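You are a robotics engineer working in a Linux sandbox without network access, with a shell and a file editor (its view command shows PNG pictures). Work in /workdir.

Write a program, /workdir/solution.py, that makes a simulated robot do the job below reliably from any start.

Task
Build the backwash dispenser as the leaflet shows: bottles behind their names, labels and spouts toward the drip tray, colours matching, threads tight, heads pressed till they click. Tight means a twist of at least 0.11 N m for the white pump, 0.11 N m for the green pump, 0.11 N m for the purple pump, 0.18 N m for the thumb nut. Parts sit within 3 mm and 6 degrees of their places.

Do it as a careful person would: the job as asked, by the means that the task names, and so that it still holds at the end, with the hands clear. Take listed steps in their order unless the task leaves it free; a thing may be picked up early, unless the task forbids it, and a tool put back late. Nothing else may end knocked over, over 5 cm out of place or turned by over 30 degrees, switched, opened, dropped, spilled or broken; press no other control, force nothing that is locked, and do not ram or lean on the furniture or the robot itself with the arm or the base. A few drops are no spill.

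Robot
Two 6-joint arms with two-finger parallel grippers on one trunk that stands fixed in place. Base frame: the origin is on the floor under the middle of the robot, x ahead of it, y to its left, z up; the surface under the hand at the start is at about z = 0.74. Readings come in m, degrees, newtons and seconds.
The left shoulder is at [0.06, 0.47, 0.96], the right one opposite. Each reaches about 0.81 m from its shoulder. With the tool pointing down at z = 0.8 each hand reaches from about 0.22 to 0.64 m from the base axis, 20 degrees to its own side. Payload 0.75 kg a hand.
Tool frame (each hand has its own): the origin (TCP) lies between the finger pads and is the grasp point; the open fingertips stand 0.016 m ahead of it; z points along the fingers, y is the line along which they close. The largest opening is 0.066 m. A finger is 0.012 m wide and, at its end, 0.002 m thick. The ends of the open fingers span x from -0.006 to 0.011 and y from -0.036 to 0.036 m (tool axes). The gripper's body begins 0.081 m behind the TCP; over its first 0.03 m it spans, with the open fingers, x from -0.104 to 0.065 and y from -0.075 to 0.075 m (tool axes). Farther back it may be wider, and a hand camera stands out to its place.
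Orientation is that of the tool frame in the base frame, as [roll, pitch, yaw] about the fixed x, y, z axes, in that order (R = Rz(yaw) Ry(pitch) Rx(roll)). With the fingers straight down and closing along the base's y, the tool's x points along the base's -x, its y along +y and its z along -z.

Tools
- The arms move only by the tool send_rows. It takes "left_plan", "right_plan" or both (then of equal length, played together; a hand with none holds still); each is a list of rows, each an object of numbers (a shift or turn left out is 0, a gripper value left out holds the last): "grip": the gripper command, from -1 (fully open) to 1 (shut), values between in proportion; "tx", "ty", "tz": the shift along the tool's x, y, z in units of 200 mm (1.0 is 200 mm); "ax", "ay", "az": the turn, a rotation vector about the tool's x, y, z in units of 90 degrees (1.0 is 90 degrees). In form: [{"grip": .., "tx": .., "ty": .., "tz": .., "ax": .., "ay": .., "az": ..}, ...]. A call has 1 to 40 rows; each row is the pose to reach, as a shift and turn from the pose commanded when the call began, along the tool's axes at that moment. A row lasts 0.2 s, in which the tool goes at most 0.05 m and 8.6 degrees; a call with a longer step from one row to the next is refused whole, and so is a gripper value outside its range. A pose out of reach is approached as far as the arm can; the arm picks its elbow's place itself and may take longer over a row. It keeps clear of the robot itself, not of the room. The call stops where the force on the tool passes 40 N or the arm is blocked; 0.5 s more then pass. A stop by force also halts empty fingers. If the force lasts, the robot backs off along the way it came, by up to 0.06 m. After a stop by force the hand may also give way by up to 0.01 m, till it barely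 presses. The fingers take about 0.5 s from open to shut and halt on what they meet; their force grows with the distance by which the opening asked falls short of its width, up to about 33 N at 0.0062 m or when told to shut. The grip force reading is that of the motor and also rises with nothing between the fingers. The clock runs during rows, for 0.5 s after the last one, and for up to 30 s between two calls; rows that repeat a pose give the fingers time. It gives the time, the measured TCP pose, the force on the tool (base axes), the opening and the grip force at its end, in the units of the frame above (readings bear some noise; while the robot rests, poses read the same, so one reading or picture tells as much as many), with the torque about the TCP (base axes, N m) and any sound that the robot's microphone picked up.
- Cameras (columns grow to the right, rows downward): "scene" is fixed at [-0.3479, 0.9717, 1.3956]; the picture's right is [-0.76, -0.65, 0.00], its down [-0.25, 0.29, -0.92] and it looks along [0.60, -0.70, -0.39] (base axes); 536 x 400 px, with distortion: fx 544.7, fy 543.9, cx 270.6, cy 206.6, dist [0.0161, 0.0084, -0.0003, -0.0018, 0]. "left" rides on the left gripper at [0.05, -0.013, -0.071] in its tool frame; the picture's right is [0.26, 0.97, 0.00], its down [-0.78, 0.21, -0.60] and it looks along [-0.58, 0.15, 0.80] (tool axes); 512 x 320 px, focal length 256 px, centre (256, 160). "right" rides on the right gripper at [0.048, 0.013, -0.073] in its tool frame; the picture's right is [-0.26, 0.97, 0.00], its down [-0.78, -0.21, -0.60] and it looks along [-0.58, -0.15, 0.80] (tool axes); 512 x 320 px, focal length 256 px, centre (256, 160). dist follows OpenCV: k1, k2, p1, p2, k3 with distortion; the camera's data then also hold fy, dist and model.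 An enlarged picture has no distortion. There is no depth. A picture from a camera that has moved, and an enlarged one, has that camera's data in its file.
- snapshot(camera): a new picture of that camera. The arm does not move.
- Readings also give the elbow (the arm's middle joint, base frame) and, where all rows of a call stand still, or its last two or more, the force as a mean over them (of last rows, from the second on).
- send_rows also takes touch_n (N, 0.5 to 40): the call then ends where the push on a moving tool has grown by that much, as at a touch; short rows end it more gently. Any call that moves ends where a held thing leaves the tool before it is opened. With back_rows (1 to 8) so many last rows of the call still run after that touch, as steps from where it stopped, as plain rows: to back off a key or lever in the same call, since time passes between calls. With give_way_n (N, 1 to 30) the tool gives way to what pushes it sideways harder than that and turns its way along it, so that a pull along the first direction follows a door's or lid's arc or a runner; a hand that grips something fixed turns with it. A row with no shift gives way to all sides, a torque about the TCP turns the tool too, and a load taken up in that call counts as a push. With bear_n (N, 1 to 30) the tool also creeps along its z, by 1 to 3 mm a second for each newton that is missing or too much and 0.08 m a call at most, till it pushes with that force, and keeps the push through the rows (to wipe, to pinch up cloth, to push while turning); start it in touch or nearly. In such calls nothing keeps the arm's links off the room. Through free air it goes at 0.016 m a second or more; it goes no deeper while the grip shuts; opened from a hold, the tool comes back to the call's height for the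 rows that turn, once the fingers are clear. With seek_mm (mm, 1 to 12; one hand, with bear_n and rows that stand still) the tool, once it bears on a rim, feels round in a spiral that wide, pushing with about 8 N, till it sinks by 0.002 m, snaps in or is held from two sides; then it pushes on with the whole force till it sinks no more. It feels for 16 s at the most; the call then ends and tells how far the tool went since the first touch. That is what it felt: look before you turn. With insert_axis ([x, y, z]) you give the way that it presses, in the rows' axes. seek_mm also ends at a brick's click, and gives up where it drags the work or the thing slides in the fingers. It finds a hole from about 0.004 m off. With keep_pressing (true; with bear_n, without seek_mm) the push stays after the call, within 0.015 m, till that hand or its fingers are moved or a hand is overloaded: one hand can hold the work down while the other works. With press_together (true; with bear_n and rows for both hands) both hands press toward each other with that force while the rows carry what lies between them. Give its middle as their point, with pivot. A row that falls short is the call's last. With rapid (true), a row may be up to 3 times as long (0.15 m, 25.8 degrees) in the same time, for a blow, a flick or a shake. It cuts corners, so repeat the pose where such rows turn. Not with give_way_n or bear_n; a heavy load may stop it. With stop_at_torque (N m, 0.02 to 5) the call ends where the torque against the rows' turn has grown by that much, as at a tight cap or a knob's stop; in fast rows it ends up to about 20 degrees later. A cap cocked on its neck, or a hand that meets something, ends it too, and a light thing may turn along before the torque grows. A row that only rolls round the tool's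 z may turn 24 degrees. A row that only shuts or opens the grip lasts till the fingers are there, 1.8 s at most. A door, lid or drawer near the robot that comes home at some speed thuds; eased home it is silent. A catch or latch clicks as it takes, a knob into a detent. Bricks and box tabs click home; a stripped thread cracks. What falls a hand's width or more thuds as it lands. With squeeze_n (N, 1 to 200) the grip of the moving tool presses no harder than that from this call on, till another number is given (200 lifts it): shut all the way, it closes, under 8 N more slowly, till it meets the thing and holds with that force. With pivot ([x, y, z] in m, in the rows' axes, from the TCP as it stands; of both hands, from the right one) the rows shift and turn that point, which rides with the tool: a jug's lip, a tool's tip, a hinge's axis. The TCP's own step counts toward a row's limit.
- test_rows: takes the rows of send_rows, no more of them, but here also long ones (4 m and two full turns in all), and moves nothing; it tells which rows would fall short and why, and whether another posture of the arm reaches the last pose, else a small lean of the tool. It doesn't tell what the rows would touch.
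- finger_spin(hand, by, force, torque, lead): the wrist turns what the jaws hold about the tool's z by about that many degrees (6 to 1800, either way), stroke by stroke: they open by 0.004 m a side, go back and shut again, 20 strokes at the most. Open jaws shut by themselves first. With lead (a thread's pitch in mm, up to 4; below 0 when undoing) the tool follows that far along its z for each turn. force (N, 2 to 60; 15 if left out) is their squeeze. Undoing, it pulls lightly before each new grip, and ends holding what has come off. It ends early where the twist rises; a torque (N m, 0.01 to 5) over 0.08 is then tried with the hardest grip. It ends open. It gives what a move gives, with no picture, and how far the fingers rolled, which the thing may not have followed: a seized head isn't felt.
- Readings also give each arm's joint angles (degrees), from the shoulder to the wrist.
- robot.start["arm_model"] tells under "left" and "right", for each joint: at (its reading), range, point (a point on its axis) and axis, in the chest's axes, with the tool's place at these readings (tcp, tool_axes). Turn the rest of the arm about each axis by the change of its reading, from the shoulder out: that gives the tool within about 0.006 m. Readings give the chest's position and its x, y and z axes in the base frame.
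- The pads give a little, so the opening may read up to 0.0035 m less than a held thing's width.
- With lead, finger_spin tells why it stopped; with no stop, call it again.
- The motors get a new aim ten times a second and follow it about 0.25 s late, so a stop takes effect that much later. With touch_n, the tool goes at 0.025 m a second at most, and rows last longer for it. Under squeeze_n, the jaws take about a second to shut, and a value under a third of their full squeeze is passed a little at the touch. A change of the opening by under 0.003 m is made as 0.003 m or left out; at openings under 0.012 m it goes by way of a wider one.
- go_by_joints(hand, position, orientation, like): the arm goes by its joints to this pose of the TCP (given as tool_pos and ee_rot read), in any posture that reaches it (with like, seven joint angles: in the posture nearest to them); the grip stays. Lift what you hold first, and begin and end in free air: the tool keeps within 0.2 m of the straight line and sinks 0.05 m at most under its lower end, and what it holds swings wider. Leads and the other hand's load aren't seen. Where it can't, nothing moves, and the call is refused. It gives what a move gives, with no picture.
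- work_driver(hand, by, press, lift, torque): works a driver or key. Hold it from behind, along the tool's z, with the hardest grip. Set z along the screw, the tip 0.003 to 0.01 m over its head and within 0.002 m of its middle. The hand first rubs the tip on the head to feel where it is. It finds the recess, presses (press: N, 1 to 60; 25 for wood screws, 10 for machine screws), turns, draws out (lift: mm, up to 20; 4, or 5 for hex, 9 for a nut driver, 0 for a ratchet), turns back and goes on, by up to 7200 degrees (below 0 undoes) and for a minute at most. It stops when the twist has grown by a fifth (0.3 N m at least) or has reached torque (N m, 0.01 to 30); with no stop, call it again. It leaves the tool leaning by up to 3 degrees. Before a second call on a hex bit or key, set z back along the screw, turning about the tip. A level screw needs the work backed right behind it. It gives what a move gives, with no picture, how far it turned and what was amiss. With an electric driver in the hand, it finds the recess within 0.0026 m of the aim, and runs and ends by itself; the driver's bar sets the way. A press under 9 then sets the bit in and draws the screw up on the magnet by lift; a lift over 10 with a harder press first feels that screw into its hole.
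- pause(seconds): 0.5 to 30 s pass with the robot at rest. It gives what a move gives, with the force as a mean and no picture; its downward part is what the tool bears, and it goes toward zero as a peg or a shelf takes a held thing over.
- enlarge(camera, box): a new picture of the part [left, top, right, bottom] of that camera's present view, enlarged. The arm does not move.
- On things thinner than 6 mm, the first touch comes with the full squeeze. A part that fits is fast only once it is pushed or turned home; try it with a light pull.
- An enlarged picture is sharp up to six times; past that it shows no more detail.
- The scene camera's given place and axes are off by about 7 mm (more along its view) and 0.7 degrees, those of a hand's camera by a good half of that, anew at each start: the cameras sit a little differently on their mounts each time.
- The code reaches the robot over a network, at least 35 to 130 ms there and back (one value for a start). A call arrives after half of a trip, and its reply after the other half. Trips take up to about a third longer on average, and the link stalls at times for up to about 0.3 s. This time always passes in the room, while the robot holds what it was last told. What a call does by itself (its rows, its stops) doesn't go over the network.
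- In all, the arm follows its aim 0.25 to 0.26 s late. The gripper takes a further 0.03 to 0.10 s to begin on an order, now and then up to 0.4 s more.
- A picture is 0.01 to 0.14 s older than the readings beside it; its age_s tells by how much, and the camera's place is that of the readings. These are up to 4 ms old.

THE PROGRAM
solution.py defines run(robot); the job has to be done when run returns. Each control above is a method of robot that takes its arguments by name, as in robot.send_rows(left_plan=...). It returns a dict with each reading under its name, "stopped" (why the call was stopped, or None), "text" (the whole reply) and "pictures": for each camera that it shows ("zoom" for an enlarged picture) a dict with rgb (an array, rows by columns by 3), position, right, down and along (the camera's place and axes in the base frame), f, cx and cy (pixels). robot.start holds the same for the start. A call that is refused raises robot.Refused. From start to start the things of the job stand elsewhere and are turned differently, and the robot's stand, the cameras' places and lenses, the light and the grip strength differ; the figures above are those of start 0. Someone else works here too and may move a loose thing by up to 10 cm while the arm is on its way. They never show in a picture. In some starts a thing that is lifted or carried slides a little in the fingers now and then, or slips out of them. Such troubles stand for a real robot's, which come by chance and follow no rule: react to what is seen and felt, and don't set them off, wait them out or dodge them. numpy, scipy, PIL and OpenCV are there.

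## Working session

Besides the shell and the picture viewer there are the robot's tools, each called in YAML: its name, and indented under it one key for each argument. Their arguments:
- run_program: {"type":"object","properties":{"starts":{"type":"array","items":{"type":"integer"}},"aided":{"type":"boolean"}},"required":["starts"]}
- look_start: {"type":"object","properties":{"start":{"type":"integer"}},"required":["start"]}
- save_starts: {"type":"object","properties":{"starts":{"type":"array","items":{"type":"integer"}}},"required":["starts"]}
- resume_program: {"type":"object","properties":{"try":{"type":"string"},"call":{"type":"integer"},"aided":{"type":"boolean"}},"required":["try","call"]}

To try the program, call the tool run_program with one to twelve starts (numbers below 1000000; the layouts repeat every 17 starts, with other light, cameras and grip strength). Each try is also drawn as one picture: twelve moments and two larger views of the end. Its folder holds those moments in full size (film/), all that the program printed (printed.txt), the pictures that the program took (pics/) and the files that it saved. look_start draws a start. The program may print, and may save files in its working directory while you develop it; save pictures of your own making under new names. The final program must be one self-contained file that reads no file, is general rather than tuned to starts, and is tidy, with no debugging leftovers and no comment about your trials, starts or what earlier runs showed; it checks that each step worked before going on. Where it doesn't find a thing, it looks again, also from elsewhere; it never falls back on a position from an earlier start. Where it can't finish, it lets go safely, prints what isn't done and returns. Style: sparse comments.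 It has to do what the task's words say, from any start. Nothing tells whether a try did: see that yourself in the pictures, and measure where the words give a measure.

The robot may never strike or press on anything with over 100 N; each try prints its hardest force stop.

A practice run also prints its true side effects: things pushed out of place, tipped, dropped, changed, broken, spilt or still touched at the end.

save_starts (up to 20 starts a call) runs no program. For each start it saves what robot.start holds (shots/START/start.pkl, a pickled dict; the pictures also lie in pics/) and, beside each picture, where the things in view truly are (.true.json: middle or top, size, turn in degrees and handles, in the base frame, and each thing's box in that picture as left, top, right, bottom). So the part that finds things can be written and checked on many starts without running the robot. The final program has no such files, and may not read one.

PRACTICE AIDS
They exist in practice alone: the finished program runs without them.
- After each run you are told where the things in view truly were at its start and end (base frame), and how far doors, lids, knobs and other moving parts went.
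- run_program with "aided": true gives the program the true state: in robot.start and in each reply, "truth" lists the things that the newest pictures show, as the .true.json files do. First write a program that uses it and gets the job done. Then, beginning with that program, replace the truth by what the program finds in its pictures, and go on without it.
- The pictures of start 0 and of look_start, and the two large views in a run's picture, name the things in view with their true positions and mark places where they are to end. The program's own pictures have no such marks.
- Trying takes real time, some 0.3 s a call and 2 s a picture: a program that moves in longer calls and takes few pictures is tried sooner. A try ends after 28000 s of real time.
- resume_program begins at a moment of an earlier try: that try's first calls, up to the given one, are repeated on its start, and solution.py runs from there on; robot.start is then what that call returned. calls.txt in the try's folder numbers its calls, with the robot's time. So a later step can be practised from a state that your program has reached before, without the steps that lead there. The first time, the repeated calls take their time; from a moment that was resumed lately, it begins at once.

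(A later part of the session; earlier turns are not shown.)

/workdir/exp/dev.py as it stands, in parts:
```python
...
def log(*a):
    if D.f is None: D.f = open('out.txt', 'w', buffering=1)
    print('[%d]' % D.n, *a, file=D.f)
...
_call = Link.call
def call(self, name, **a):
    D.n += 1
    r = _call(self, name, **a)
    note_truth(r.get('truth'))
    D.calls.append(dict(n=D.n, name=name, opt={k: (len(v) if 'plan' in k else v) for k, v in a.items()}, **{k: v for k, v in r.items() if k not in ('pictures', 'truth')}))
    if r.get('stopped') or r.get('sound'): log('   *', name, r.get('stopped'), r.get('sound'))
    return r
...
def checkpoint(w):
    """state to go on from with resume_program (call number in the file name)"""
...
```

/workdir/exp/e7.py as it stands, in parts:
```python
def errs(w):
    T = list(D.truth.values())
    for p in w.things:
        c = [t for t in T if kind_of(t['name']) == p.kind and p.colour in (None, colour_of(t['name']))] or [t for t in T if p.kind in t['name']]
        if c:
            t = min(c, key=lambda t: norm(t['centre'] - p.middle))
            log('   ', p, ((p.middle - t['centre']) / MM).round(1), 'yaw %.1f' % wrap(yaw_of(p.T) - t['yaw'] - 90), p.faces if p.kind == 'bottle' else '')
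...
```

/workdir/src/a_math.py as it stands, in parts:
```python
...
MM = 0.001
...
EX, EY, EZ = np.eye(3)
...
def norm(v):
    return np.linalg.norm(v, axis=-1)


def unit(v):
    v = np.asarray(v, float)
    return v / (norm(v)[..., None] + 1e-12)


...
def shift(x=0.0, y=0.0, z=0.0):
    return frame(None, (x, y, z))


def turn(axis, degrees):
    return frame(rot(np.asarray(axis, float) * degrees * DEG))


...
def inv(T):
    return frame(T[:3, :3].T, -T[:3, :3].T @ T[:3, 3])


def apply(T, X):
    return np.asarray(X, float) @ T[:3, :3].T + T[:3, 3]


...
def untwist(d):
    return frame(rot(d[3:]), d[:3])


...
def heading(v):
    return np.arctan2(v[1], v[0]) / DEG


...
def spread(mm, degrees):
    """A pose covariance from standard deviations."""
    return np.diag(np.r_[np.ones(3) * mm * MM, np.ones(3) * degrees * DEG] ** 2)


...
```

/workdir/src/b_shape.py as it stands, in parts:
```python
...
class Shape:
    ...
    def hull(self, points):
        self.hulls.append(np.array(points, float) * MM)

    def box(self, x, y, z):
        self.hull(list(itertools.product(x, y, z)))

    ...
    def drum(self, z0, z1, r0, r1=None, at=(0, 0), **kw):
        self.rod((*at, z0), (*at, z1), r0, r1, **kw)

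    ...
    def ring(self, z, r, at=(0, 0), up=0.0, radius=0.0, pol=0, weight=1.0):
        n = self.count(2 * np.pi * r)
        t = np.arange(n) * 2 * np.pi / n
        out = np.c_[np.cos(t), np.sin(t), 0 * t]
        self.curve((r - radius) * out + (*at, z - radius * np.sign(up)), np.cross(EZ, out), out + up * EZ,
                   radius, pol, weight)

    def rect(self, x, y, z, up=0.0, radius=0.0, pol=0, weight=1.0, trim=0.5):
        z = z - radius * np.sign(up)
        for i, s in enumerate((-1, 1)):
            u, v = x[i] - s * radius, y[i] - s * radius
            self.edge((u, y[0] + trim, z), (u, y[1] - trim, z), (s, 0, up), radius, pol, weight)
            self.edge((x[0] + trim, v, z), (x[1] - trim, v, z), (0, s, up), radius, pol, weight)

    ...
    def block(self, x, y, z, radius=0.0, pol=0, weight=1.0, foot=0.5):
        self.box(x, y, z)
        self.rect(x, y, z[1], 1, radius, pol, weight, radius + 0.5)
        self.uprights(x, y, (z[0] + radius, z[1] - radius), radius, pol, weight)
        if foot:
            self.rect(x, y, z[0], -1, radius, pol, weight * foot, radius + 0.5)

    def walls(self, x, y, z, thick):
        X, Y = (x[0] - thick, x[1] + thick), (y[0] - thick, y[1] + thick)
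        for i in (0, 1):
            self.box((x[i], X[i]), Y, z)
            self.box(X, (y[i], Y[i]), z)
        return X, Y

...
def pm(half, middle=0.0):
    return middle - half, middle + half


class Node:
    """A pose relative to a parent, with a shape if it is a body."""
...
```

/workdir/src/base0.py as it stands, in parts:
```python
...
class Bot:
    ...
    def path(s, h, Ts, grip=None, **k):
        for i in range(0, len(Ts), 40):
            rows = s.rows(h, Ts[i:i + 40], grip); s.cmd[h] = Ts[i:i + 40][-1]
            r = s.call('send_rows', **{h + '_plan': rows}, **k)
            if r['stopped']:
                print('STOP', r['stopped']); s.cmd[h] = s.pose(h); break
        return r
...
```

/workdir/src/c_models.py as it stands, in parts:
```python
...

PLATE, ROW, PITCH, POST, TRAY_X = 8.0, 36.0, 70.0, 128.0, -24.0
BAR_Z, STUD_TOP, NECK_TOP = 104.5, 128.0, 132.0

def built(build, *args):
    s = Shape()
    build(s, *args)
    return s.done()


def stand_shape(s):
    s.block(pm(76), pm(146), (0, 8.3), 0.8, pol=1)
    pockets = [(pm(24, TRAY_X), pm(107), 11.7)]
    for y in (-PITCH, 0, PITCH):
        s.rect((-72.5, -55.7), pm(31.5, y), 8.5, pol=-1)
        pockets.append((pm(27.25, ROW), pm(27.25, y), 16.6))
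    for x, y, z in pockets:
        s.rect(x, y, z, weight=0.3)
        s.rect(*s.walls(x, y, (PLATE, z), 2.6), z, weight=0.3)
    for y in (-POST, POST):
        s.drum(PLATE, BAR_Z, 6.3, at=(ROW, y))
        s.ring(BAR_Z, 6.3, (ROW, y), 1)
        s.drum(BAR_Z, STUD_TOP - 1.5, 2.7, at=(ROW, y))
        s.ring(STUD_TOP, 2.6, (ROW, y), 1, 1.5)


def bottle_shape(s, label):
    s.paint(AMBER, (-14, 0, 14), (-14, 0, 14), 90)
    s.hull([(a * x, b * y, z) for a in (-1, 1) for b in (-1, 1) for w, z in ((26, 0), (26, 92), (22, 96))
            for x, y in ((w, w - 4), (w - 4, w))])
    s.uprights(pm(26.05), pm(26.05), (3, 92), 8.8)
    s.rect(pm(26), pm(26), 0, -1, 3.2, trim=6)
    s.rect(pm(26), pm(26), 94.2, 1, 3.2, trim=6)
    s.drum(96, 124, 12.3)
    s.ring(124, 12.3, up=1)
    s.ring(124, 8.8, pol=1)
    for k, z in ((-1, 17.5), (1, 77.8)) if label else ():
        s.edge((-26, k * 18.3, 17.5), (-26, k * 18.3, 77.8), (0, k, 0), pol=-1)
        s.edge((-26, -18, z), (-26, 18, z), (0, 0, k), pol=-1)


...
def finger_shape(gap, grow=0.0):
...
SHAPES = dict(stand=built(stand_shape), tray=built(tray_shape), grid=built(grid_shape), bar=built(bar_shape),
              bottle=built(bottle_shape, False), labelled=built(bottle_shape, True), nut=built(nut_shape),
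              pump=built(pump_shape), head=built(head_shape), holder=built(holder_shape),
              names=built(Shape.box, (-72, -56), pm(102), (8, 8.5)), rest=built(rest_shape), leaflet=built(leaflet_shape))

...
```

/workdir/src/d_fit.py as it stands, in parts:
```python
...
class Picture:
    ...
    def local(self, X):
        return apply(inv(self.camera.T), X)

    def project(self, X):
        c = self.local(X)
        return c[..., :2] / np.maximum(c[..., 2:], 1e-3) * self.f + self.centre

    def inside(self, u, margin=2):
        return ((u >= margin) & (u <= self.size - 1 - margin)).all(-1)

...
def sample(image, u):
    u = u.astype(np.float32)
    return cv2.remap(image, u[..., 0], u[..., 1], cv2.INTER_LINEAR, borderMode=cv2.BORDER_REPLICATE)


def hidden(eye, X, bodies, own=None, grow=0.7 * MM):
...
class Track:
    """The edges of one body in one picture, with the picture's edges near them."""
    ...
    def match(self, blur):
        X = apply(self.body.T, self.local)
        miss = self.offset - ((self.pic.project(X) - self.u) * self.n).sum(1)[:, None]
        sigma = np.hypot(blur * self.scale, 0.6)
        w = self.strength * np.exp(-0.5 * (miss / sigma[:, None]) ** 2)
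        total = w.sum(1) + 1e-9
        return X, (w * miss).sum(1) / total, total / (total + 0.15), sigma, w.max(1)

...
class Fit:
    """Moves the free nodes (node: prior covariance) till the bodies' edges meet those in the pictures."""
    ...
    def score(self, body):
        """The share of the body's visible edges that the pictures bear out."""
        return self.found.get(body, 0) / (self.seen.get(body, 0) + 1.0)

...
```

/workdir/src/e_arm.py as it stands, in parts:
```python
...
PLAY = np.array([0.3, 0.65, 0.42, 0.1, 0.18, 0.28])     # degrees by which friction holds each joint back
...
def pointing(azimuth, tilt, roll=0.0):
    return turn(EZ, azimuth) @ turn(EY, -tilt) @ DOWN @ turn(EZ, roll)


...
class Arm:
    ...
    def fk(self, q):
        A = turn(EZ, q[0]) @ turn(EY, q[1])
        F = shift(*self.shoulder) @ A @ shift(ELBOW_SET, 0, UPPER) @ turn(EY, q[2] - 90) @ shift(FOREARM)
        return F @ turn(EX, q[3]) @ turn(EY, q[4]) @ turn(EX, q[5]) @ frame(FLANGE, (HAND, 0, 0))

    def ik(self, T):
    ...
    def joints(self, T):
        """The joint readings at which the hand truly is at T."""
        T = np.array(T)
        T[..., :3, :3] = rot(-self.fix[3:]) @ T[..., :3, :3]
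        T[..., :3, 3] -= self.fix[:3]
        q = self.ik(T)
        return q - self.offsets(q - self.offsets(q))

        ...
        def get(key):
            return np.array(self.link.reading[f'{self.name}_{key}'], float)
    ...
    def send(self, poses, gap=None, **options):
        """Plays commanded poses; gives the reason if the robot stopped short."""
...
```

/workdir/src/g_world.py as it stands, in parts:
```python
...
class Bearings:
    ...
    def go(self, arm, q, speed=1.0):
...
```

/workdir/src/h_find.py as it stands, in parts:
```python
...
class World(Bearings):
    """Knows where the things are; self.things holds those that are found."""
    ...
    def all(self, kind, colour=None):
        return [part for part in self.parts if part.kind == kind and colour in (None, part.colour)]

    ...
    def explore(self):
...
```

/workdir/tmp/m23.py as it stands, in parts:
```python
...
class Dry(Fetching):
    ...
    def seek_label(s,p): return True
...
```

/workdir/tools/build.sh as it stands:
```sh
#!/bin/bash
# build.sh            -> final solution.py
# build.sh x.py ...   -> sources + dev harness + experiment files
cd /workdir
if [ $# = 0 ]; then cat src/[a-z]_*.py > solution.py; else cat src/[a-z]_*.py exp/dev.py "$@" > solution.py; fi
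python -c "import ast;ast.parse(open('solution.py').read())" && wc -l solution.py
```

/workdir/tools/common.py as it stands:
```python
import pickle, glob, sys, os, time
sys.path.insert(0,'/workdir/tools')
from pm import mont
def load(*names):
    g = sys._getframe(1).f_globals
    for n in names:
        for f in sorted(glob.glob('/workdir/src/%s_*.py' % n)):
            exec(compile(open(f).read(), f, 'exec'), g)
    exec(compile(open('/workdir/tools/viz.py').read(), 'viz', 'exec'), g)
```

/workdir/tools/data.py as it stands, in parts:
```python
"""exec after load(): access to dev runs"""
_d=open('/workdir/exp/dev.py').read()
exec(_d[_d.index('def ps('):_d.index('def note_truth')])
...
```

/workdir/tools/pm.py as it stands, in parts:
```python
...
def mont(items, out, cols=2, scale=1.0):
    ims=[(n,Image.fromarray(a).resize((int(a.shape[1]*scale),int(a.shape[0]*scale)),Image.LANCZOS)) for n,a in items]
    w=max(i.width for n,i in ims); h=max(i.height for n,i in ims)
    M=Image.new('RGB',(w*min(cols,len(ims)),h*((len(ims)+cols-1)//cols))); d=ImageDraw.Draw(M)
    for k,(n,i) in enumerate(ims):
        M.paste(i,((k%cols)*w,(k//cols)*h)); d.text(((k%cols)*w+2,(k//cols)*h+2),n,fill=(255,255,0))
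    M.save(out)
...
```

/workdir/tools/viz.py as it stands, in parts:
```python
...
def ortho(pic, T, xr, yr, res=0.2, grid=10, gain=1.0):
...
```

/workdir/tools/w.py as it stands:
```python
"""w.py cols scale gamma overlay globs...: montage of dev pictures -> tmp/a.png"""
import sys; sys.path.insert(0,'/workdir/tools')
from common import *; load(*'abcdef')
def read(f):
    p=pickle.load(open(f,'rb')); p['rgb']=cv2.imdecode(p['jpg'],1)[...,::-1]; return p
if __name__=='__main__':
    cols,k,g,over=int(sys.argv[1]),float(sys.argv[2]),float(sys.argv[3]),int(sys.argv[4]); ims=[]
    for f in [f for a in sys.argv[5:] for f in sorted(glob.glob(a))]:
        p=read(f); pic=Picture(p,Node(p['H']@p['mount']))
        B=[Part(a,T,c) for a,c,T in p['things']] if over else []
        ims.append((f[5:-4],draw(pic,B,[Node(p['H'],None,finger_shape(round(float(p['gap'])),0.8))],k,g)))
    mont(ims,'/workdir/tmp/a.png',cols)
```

```bash
cd /workdir && cat > tmp/n1.py <<'E'
import sys; sys.path.insert(0,'/workdir/tools')
from w import *
np.set_printoptions(precision=2,suppress=True,linewidth=200)
C=[]
for f in sorted(glob.glob('runs/01[1-7]_*/p*z.pkl')):
    p=pickle.load(open(f,'rb'))
    S=[T for k,c,T in p['things'] if k=='stand'][0]; K=inv(p['H']@p['mount'])
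    c=apply(K@S,SHAPES['stand'].edges[::20,:3]); u=c[:,:2]/c[:,2:]*p['f']+(p['cx'],p['cy'])
    share=((u>0)&(u<(512,320))).all(1).mean()
    if share>0.25 and c[:,2].min()>0: C.append((f,share,p['f']*MM/c[:,2].mean(),np.degrees(np.arcsin(unit(inv(K@S)[:3,3])[2]))))
print(len(C)); pickle.dump(C,open('tmp/standpics.pkl','wb'))
C.sort(key=lambda c:-c[2]*c[1]**.5)
ims=[]
for f,share,sc,el in [c for c in C if c[3]<42][:6]:
    p=read(f); print(f,share,sc,el); ims.append((f[5:-4],cv2.resize((255*(p['rgb']/255.)**0.42).astype(np.uint8),None,fx=1.6,fy=1.6,interpolation=cv2.INTER_CUBIC)))
mont(ims,'tmp/a.png',2)
E
python tmp/n1.py
```

```text
348
runs/014_start36/p00049z.pkl 0.8555133079847909 2.0684304001949916 28.78527552606956
runs/014_start36/p00048z.pkl 0.7870722433460076 2.0684304001949916 28.78527552606956
runs/014_start39/p00050z.pkl 0.7414448669201521 2.071930069743553 29.361705414090814
runs/013_start33/p00145z.pkl 0.6121673003802282 2.2415379386520797 40.3588050749028
runs/014_start42/p00048z.pkl 0.8783269961977186 1.8685684933212667 31.028787445194595
runs/014_start39/p00048z.pkl 0.7110266159695817 2.071930069743553 29.361705414090814
```

View /workdir/tmp/a.png

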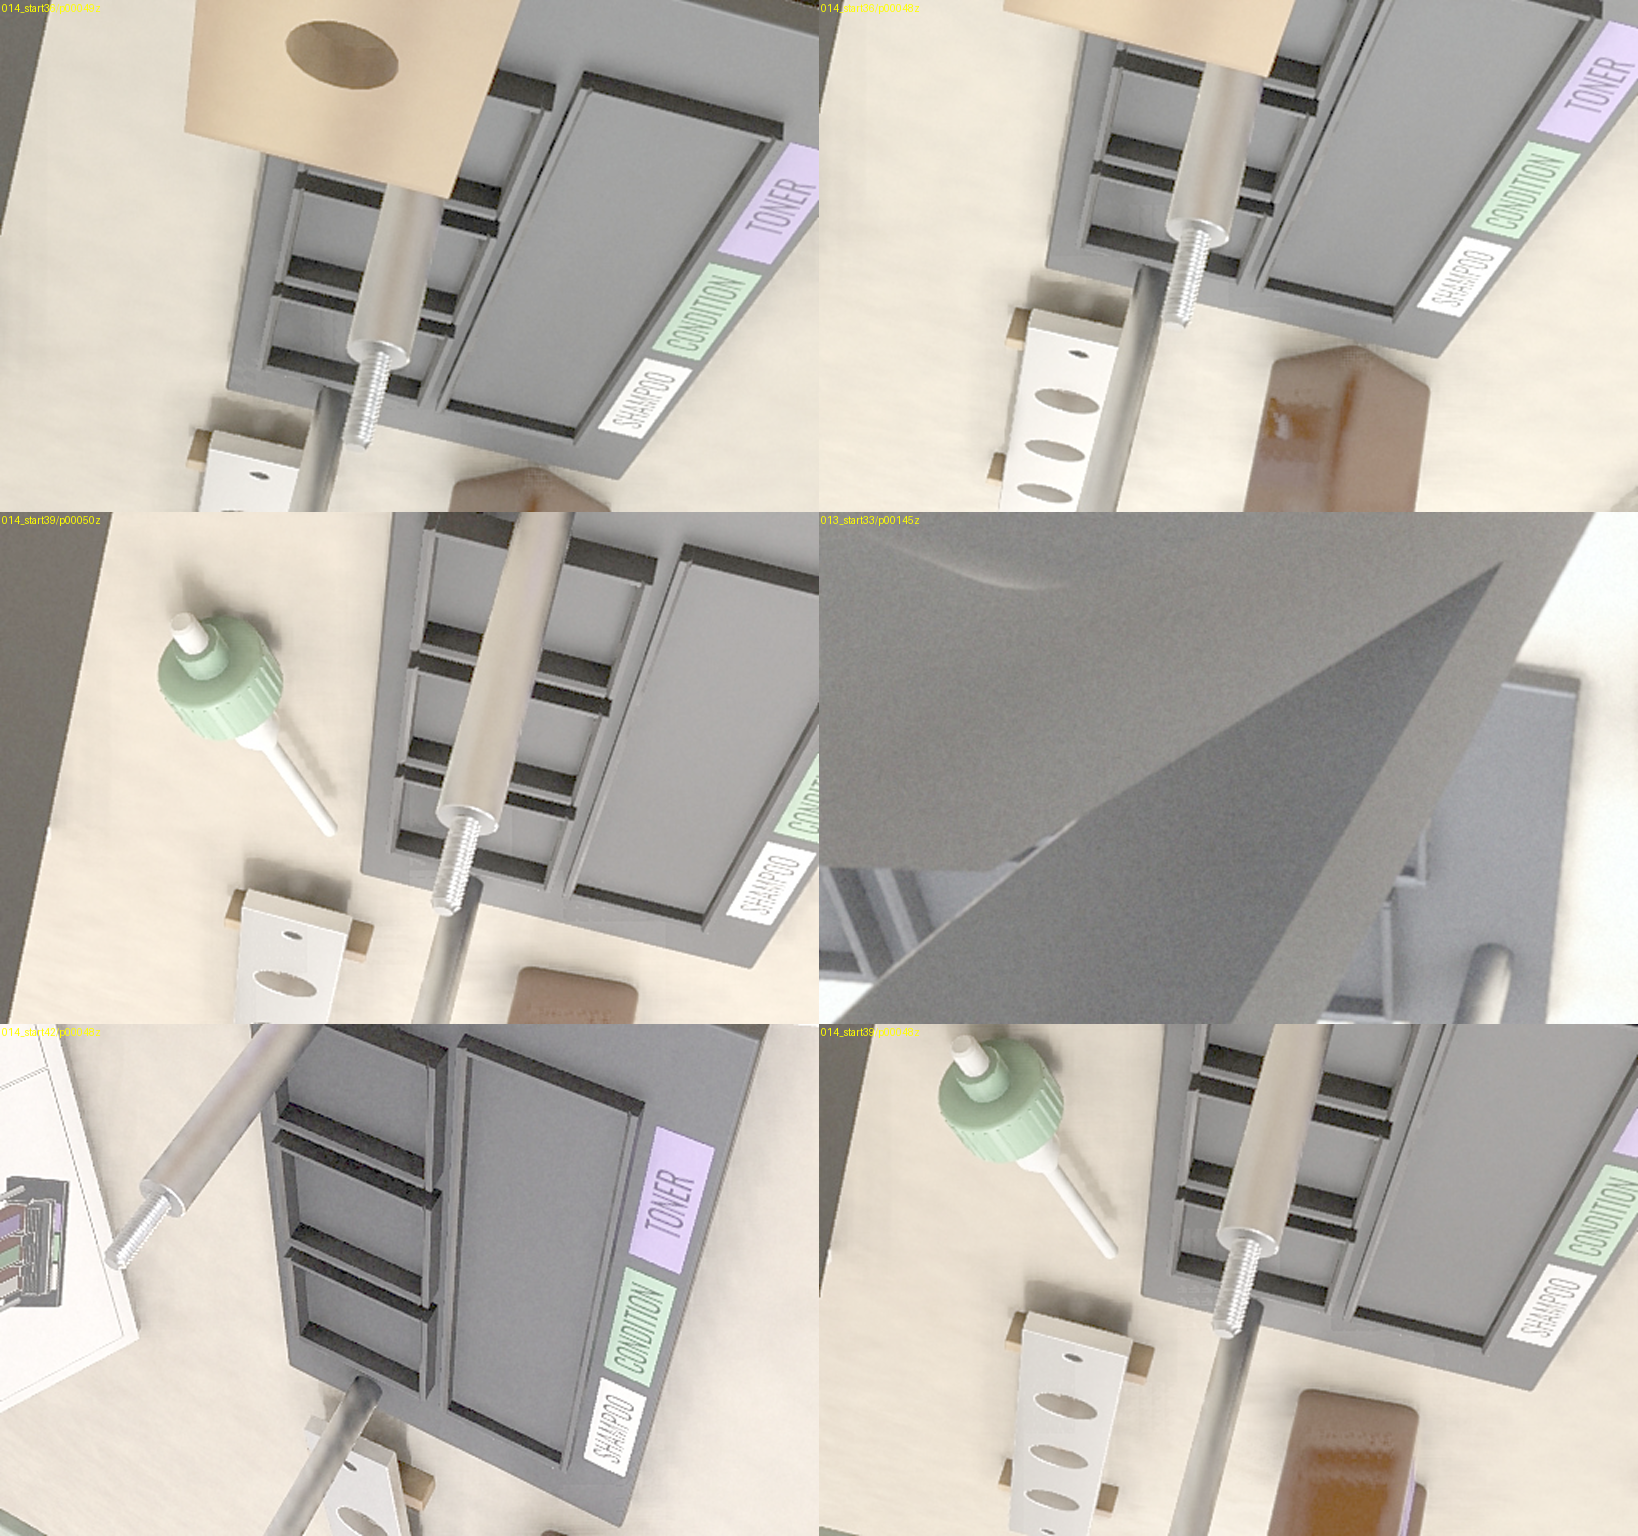

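```bash
cd /workdir && cat > tmp/n2.py <<'E'
import sys; sys.path.insert(0,'/workdir/tools')
from w import *
np.set_printoptions(precision=2,suppress=True,linewidth=200)
C=pickle.load(open('tmp/standpics.pkl','rb'))
def core(s):
    s.box(pm(76),pm(146),(0,12)); s.rect(pm(76),pm(146),12,1,0.8,1,1,1.5)
    for y in (-70,0,70): s.rect((-72.5,-55.7),pm(31.5,y),12.2,pol=-1)
    for y in (-128,128): s.drum(12,100,6.3,at=(36,y))
SH=built(core); V=[]
for f,share,sc,el in sorted(C,key=lambda c:-c[1])[:200]:
    p=read(f); cam=Node(p['H']@p['mount']); pic=Picture(p,cam)
    S=[T for k,c,T in p['things'] if k=='stand'][0]
    b=Node(S@shift(z=-0.0037),None,SH); fing=Node(p['H'],None,finger_shape(round(float(p['gap'])),2.0))
    for r in (5,3): F=Fit([pic],[b],{b:spread(5,1)},[fing],r)
    if F.score(b)>0.8 and F.seen[b]>120: V.append((f,inv(b.T)@cam.T,inv(b.T)@p['H'],F.score(b),el))
print(len(V),np.percentile([v[4] for v in V],[0,10,50,90])); pickle.dump(V,open('tmp/standviews.pkl','wb'))
E
python tmp/n2.py; cat > tmp/n3.py <<'E'
import sys; sys.path.insert(0,'/workdir/tools')
from w import *
V=pickle.load(open('tmp/standviews.pkl','rb')); res=0.25
secs=[(0,(-82,0),(-3,30),np.r_[-85:-50:5,-15:20:5,55:90:5]),(0,(0,82),(-3,30),np.r_[-85:-50:5,-15:20:5,55:90:5]),(1,(70,152),(-3,30),np.r_[-42:-5:3]),(1,(20,102),(-3,30),np.r_[18:56:3])]
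acc=[0]*len(secs); cnt=[0]*len(secs)
for f,Cm,H,sc,el in V:
    p=read(f); pic=Picture(p,Node(Cm)); L=cv2.GaussianBlur(np.log(p['rgb'].astype(np.float32).mean(2)+15),(0,0),0.6)
    gx,gy=cv2.Sobel(L,cv2.CV_32F,1,0)/8,cv2.Sobel(L,cv2.CV_32F,0,1)/8
    for i,(ax,ur,zr,along) in enumerate(secs):
        U,Z=np.meshgrid(np.arange(*ur,res),np.arange(zr[1],zr[0],-res))
        for sgn in ((1,) if ax==0 else (1,-1)):
            g=0;ok=1
            for a in along:
                X=np.dstack([U,U*0+a,Z] if ax==0 else [U*0+a,sgn*U,Z])*MM; u=pic.project(X); t=unit(pic.project(X+np.eye(3)[1-ax]*MM)-u)
                g=g+(sample(gx,u)*t[...,1]-sample(gy,u)*t[...,0])/len(along); ok=ok*pic.inside(u)
            g=np.abs(g); g=g/(ndimage.maximum_filter(g,15)+0.008)
            w=1+3*(el<50)
            acc[i]=acc[i]+w*g**4*ok; cnt[i]=cnt[i]+w*ok
ims=[]
for (ax,ur,zr,_),a,c in zip(secs,acc,cnt):
    a=a/np.maximum(c,1); im=cv2.applyColorMap(cv2.resize((255*a/a.max()).astype(np.uint8),None,fx=3,fy=3,interpolation=cv2.INTER_CUBIC),cv2.COLORMAP_INFERNO)[...,::-1].copy()
    for u in range(ur[0],ur[1],2):
        for z in range(-2,zr[1],2):
            cv2.circle(im,(round((u-ur[0])*12)+1,round((zr[1]-z)*12)+1),1 if u%10==0 or z%10==0 else 0,(0,255,255),-1)
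        if u%10==0: cv2.putText(im,str(u),(round((u-ur[0])*12)-8,25),0,0.4,(255,255,255))
    ims.append(('xy'[ax],im))
mont(ims,'tmp/a.png',2)
E
python tmp/n3.py
```

```text
85 [25.63 32.51 49.21 60.11]
```

View /workdir/tmp/a.png

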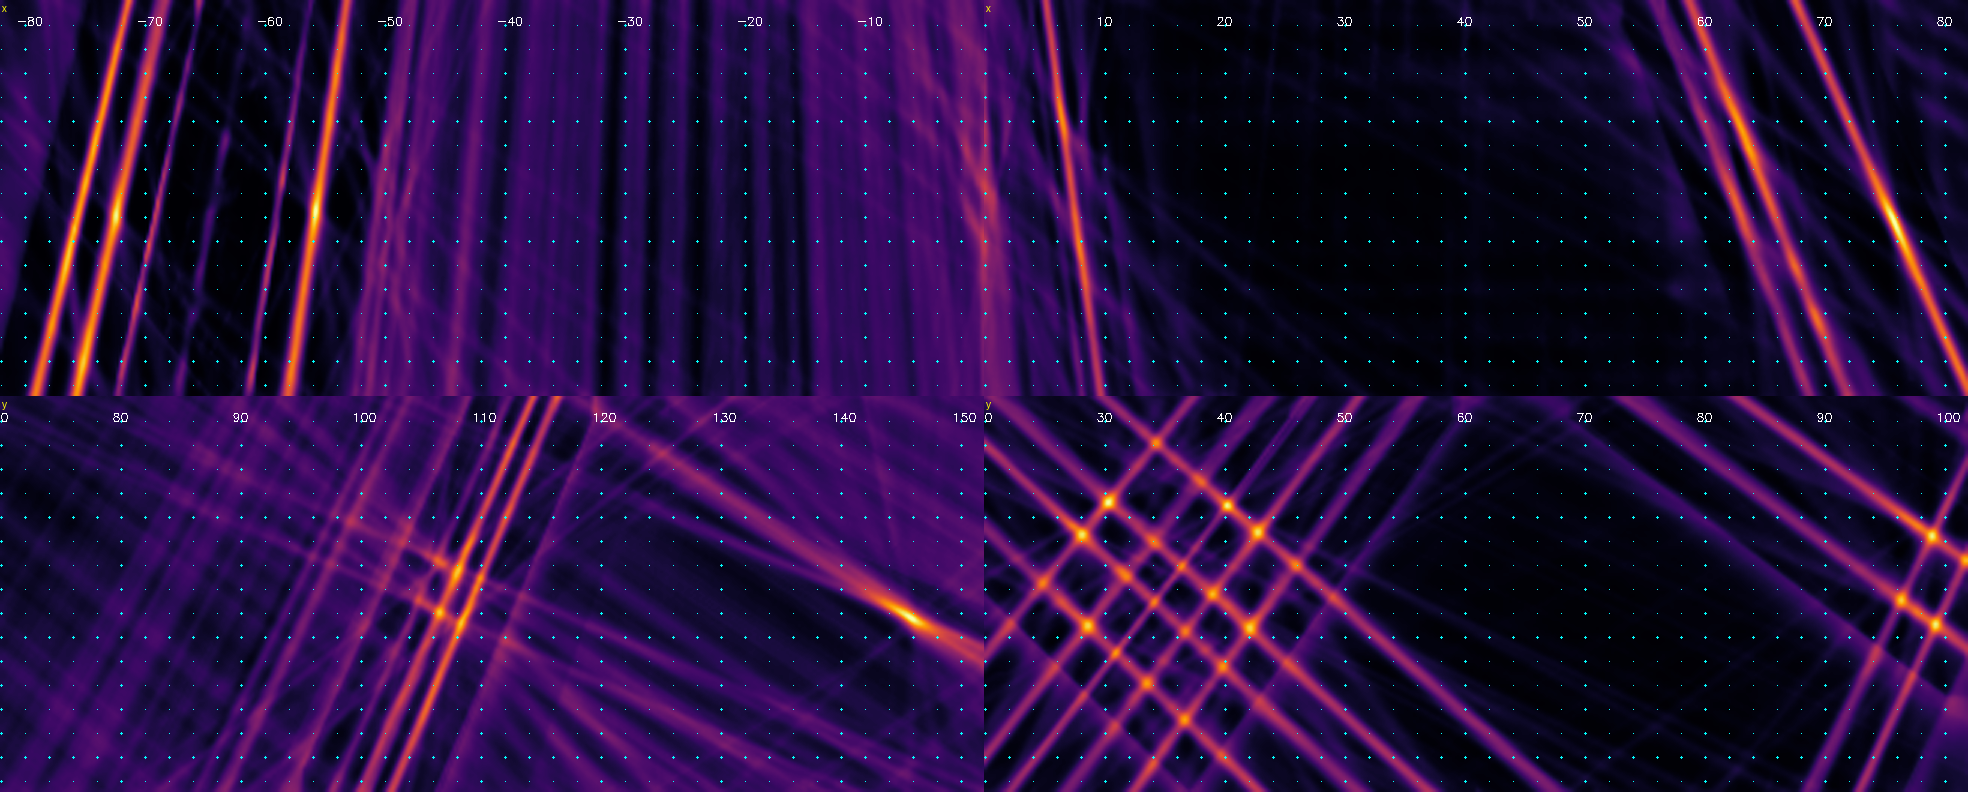

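```bash
cd /workdir && cat > tmp/n4.py <<'E'
import sys; sys.path.insert(0,'/workdir/tools')
from w import *
V=pickle.load(open('tmp/standviews.pkl','rb')); A=[];B=[]
for f,Cm,H,sc,el in V:
    p=pickle.load(open(f,'rb')); K=inv(Cm)
    for y in (-128,128):
        for L,X in ((A,[(36,y,100),(36,y,135)]),(B,[(-76,y*146/128,0),(-50,y*146/128,12)])):
            c=apply(K,np.array(X)*MM); u=c[:,:2]/c[:,2:]*p['f']+(p['cx'],p['cy'])
            d=unit(Cm[:3,3]-np.array(X[0])*MM)
            if ((u>5)&(u<(507,315))).all() and (L is A or y*Cm[1,3]>0) and not hidden(Cm[:3,3],np.array(X)*MM,[Node(H,None,finger_shape(66,3.))]).any(): L.append((p['f']/c[0,2]*norm(d[:2]),f,Cm,y))
ims=[]
for s,f,Cm,y in sorted(A,key=lambda a:-a[0])[:24:3]:
    pic=Picture(read(f),Node(Cm)); d=Cm[:3,3]-np.array((36,y,0))*MM
    T=shift(.036,y*MM)@turn(EZ,heading(d)+90)@turn(EX,90); el=np.degrees(np.arctan2(d[2]-.115,norm(d[:2])))
    ims.append(('%.0f y%d'%(el,y),ortho(pic,T,(-14,14),(95,140),0.12,5,1.6)))
for s,f,Cm,y in sorted(B,key=lambda a:-a[0])[:8]:
    pic=Picture(read(f),Node(Cm)); T=shift(0,y*146/128*MM)@turn(EX,90)
    ims.append((f[5:16],ortho(pic,T,(-84,-56),(-12,33),0.12,4,2)))
mont(ims,'tmp/a.png',8)
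E
python tmp/n4.py
```

```text
(no output)
```

View /workdir/tmp/a.png

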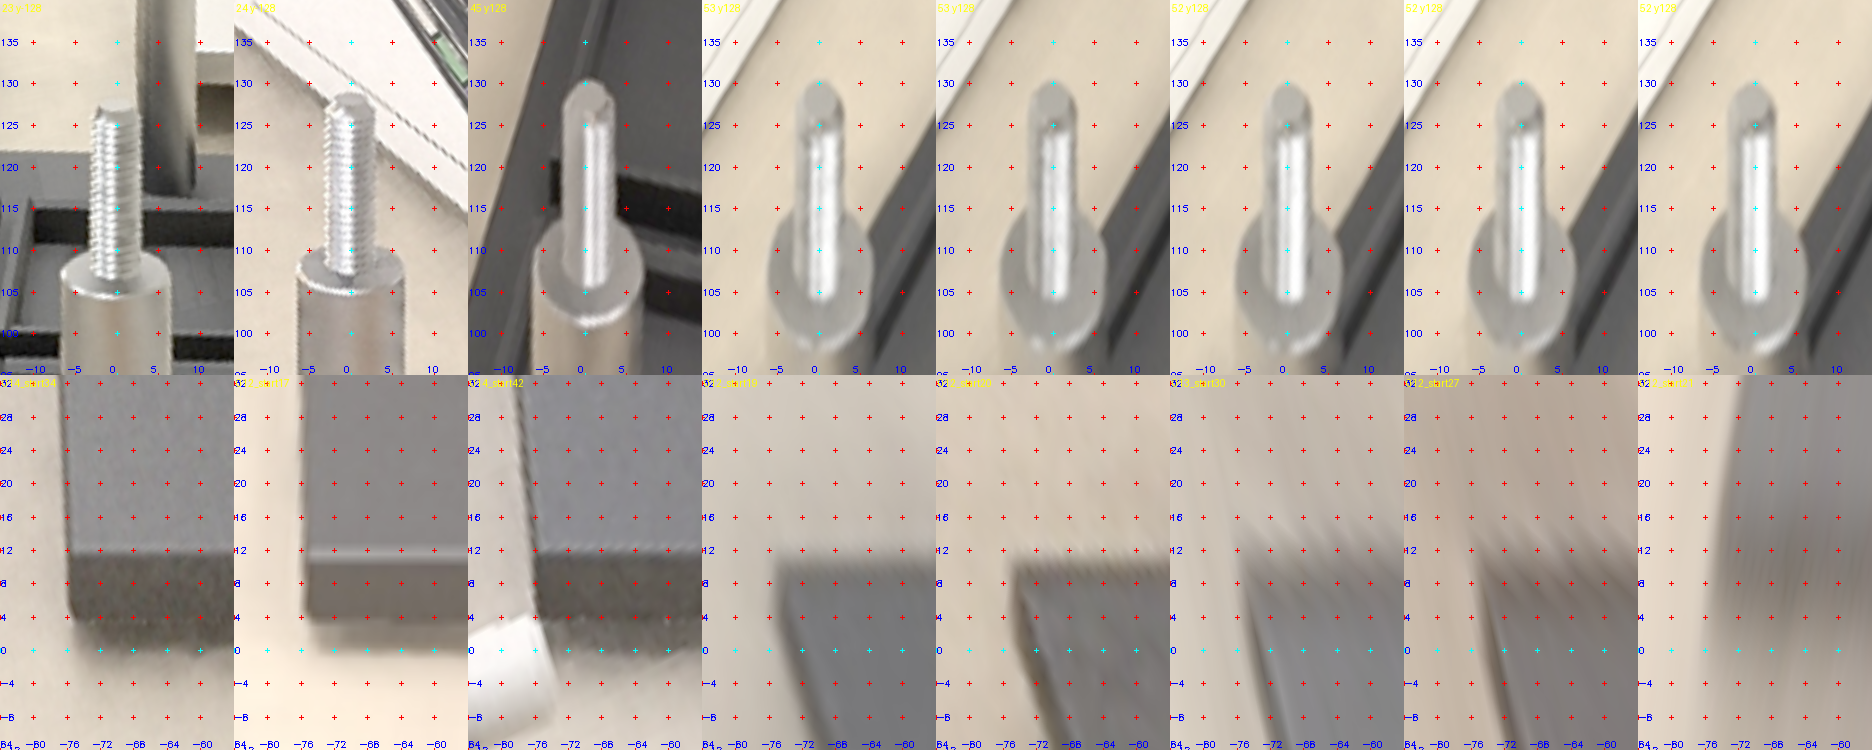

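```bash
cd /workdir
cat > tools/shapefit.py <<'E'
class PShape(Shape):
    def __init__(s, counts=None):
        super().__init__(); s.given = None if counts is None else list(counts); s.counts = []
    def count(s, length):
        n = s.given.pop(0) if s.given is not None else super().count(length)
        s.counts.append(n); return n
    def done(s):
        super().done(); s.edges[:, 13] = np.arange(len(s.edges)); return s
def shapefit(build, P, fixed, jobs, rounds=(2, 1.5, 1.5, 1.5, 1.2, 1.2), sig=1.0):
    """jobs: (pic, body, others); each body's pose is free"""
    keys = [k for k in P if k not in fixed]; P0 = dict(P)
    for reach in rounds:
        s = PShape(); build(s, **P); s.done(); D = []
        for k in keys:
            t = PShape(s.counts); build(t, **{**P, k: P[k] + 0.01}); E = np.vstack(t.rows)
            D.append(np.c_[E[:, :3] - s.edges[:, :3], np.abs(E[:, 9]) - np.abs(s.edges[:, 9])] / 0.01)
        D = np.array(D); HH = np.eye(len(keys)) / sig ** 2; bb = np.array([P0[k] - P[k] for k in keys]) / sig ** 2; sc = []
        for pic, body, others in jobs:
            body.shape = s; F = Fit([pic], [body], {body: spread(5, 1)}, others, reach); sc.append(F.score(body))
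            t = Track(pic, body, others, reach); X, miss, trust, sigma, _ = t.match(max(0.2, (reach - 1) / 2))
            c = pic.local(X); g = np.c_[t.n, -(t.n * c[:, :2]).sum(1) / c[:, 2]] * pic.f / c[:, 2:] @ pic.camera.T[:3, :3].T @ body.T[:3, :3]
            side = unit(t.local - s.edges[t.curve, :3]); w = 0.2 * trust * t.weight / sigma ** 2
            J = np.c_[g, np.cross(t.local, g), ((D[:, t.curve, :3] + D[:, t.curve, 3:] * side) * g).sum(2).T]
            H = J.T @ (J * w[:, None]); b = J.T @ (w * miss); H[:6, :6] += np.linalg.inv(spread(5, 1))
            G = H[6:, :6] @ np.linalg.inv(H[:6, :6]); HH += H[6:, 6:] - G @ H[:6, 6:]; bb += b[6:] - G @ b[:6]
        for k, v in zip(keys, np.linalg.solve(HH, bb)): P[k] += v
    sd = np.sqrt(np.diag(np.linalg.inv(HH)))
    print(build.__name__, 'n', len(sc), 'score', np.percentile(sc, [0, 10, 50, 90]), ', '.join('%s=%.2f(%.2f)' % (k, P[k], e) for k, e in zip(keys, sd)))
    return P
E
cat > tmp/n5.py <<'E'
import sys; sys.path.insert(0,'/workdir/tools')
from w import *
exec(open('tools/shapefit.py').read()); np.set_printoptions(precision=2,suppress=True)
def stand(s,z0,nz,n0,n1,nw,npi,row,pitch,bi,bo,bz,bt,tx,ti,to,tl,tL,tz,tt,px,py,pr,sh,sr,top,r):
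    s.block(pm(76),pm(146),(z0,12),r,pol=1)
    for k in (-1,0,1): s.rect((n0,n1),pm(nw,k*npi),nz,pol=-1)
    for x,y,X,Y,z,Z in [(pm(bi,row),pm(bi,k*pitch),pm(bo,row),pm(bo,k*pitch),bz,bt) for k in (-1,0,1)]+[(pm(ti,tx),pm(tl),pm(to,tx),pm(tL),tz,tt)]:
        for i in (0,1):
            s.hull([(u,v,w) for v in Y for u,w in ((x[i],12),(x[i],z),(X[i],Z),(X[i],12))])
            s.hull([(u,v,w) for u in X for v,w in ((y[i],12),(y[i],z),(Y[i],Z),(Y[i],12))])
        s.rect(x,y,z,weight=.3); s.rect(X,Y,Z,weight=.3); s.rect(X,Y,12,weight=.3); s.rect(x,y,12,weight=.3)
    for y in (-py,py):
        s.drum(12,sh,pr,at=(px,y)); s.ring(sh,pr,(px,y),1); s.drum(sh,126.5,sr,at=(px,y)); s.ring(top,2.6,(px,y),1,1.5)
P=dict(z0=4,nz=12.5,n0=-72.5,n1=-55.7,nw=31.5,npi=70,row=36,pitch=70,bi=27.6,bo=30,bz=19.2,bt=22,tx=-24,ti=24.5,to=27,tl=106.5,tL=109,tz=15.5,tt=18,px=36,py=128,pr=6.4,sh=108,sr=2.9,top=128,r=.8)
jobs=[]
for f,Cm,H,sc,el in pickle.load(open('tmp/standviews.pkl','rb')):
    if '017_' in f: continue
    jobs.append((Picture(read(f),Node(Cm)),Node(np.eye(4)),[Node(H,None,finger_shape(66,2.))]))
shapefit(stand,P,[],jobs,(2,2,1.5,1.5,1.5,1.5,1.3,1.3,1.3))
E
python tmp/n5.py; sed -n 121,126p runs/017_start35/calls.txt | cut -c1-400
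```

```text
stand n 52 score [0.84 0.87 0.92 0.96] z0=3.63(0.26), nz=12.63(0.11), n0=-72.42(0.06), n1=-55.77(0.06), nw=31.46(0.06), npi=70.16(0.08), row=35.89(0.05), pitch=70.14(0.06), bi=27.71(0.04), bo=29.81(0.04), bz=18.63(0.11), bt=21.20(0.10), tx=-24.07(0.04), ti=23.87(0.04), to=25.86(0.04), tl=107.06(0.13), tL=109.01(0.13), tz=15.85(0.14), tt=18.48(0.15), px=36.13(0.08), py=128.46(0.09), pr=6.32(0.03), sh=108.16(0.17), sr=2.96(0.05), top=128.56(0.23), r=1.13(0.20)
121 138.1 s send_rows
122 138.9 s send_rows
123 139.7 s send_rows
124 140.5 s send_rows
125 141.2 s send_rows
126 142.0 s send_rows
```

```bash
cd /workdir && python - <<'E'
import re
s=open('src/c_models.py').read()
a=s.index("def stand_shape(s):"); b=s.index("def bottle_shape")
s=s[:a]+'''def stand_shape(s):
    s.block(pm(75.85), pm(145.7), (3.7, PLATE), 1.1, pol=1)
    pockets = [(TRAY_X, 0, 23.8, 106.8, 18.3)]
    for y in (-PITCH, 0, PITCH):
        s.rect((-72.3, -55.65), pm(31.4, y), 12.6, pol=-1)
        pockets.append((ROW, y, 27.65, 27.65, 21.2))
    for x, y, width, length, z in pockets:
        s.rect(pm(width, x), pm(length, y), z - 2.6, weight=0.25)
        s.rect(*s.walls(pm(width, x), pm(length, y), (PLATE, z), 2, 2.6), z, weight=0.25)
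    for y in (-POST, POST):
        s.drum(PLATE, BAR_Z, 6.3, at=(ROW, y))
        s.ring(BAR_Z, 6.3, (ROW, y), 1)
        s.drum(BAR_Z, STUD_TOP - 1.5, 2.95, at=(ROW, y))
        s.ring(STUD_TOP, 2.6, (ROW, y), 1, 1.5)


'''+s[b:]
s=s.replace("PLATE, ROW, PITCH, POST, TRAY_X = 8.0,","PLATE, ROW, PITCH, POST, TRAY_X = 12.0,").replace("104.5, 128.0, 132.0","108.0, 128.0, 136.0").replace("pm(102), (8, 8.5))","pm(102), (12, 12.6))")
open('src/c_models.py','w').write(s)
s=open('src/b_shape.py').read()
s=s.replace('''    def walls(self, x, y, z, thick):
        X, Y = (x[0] - thick, x[1] + thick), (y[0] - thick, y[1] + thick)
        for i in (0, 1):
            self.box((x[i], X[i]), Y, z)
            self.box(X, (y[i], Y[i]), z)
''','''    def walls(self, x, y, z, thick, bevel=0.0):
        X, Y = (x[0] - thick, x[1] + thick), (y[0] - thick, y[1] + thick)
        heights = (z[0], z[1] - bevel, *z)
        for i in (0, 1):
            self.hull([(u, v, w) for v in Y for u, w in zip((x[i], x[i], X[i], X[i]), heights)])
            self.hull([(u, v, w) for u in X for v, w in zip((y[i], y[i], Y[i], Y[i]), heights)])
''')
open('src/b_shape.py','w').write(s)
s=open('exp/dev.py').read()
s=s.replace("    r = _call(self, name, **a)\n","""    cmd = {arm.name: [arm.ik(arm.command @ untwist(np.array([r.get(k, 0) for k in ('tx', 'ty', 'tz', 'ax', 'ay', 'az')]) * np.repeat([0.2, np.pi / 2], 3))) for r in a[arm.name + '_plan']] for arm in self.arms if arm.name + '_plan' in a}
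    r = _call(self, name, **a)
""").replace("D.calls.append(dict(n=D.n, name=name,","D.calls.append(dict(n=D.n, name=name, cmd=cmd, q={arm.name: arm.q for arm in self.arms},")
open('exp/dev.py','w').write(s)
E
cat exp/e7.py; grep -n "2 \* MM" src/i_hands.py; cat tools/plot.py
```

```text
def errs(w):
    T = list(D.truth.values())
    for p in w.things:
        c = [t for t in T if kind_of(t['name']) == p.kind and p.colour in (None, colour_of(t['name']))] or [t for t in T if p.kind in t['name']]
        if c:
            t = min(c, key=lambda t: norm(t['centre'] - p.middle))
            log('   ', p, ((p.middle - t['centre']) / MM).round(1), 'yaw %.1f' % wrap(yaw_of(p.T) - t['yaw'] - 90), p.faces if p.kind == 'bottle' else '')
spy(World, 'discover', lambda r, w, arm, wide: (arm, wide.n, w.missing()))
spy(World, 'inspect', lambda r, w, part, *a: (part, part in w.rough))
spy(World, 'seek_label', lambda r, w, part: (r, part, part.faces))
@guarded
def run(robot):
    w = D.w = World(robot)
    w.explore()
    for b in w.all('bottle'): w.seek_label(b)
    errs(w)
    checkpoint(w)
110:        S = apply(self.stand.T @ shift(z=2 * MM), self.stand.shape.edges[::40, :3])
import numpy as np, cv2
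def plot(panels, out='tmp/a.png', w=600, h=150, cols=2):
    ims=[]
    for name,ys in panels:
        im=np.full((h,w,3),255,np.uint8); lo=min(np.min(y) for y in ys); hi=max(np.max(y) for y in ys)+1e-9
        for y,c in zip(ys,[(200,0,0),(0,0,220),(0,150,0),(0,0,0),(0,160,200),(200,0,200)]):
            P=np.c_[np.linspace(5,w-5,len(y)),h-5-(np.array(y)-lo)/(hi-lo)*(h-20)].astype(np.int32); cv2.polylines(im,[P],False,c,1,cv2.LINE_AA)
            for p in P: cv2.circle(im,tuple(map(int,p)),1,c,-1)
        cv2.putText(im,'%s [%.2f %.2f]'%(name,lo,hi),(3,11),0,0.4,(0,0,0)); cv2.rectangle(im,(0,0),(w-1,h-1),(180,)*3); ims.append(im)
    while len(ims)%cols: ims.append(ims[0]*0)
    cv2.imwrite(out,np.vstack([np.hstack(ims[i:i+cols]) for i in range(0,len(ims),cols)]))
```

```bash
cd /workdir && sed '/^@guarded/,$d' exp/e7.py > exp/e11.py && cat >> exp/e11.py <<'E'
@guarded
def run(robot):
    w = D.w = World(robot); n = int(os.getcwd().split('start')[-1]); D.save = False
    w.explore()
    for b in w.all('bottle'): w.seek_label(b)
    errs(w)
    checkpoint(w)
    if n > 36: return
    arm = w.arms[n % 2]
    T = shift(*w.stand.p + (0, 0.05 * arm.side, 0.2)) @ pointing(-40 * arm.side, 45)
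    w.go(arm, arm.joints(T)); c0 = arm.ik(arm.command); rng = np.random.default_rng(1)
    log('A', arm.q)
    for s in np.r_[np.linspace(0, 1, 16), np.linspace(1, -1, 32), np.linspace(-1, 0, 16)]:
        arm.send([arm.fk(c0 + s * (1.5 * PLAY + 0.4))])
    log('B')
    for k in range(50):
        arm.send([arm.fk(c0 + rng.uniform(-1, 1, 6) * (1.5 * PLAY + 0.3))] * (1 + 2 * (k > 25)))
    log('C')
    for k in range(30):
        c = c0 + rng.uniform(-0.4, 0.4, 6)
        arm.send([arm.fk(c + a * PLAY) for a in np.repeat([1.8, -1.5, 1.25, -1.05, 0.85, -0.6, 0], 1 + (k >= 15))])
E
tools/build.sh exp/e11.py; du -sh runs; df -h /workdir | tail -1
```

```text
2180 solution.py
1.5G	runs
/dev/vda        252G  3.0G   79G   4% /
```

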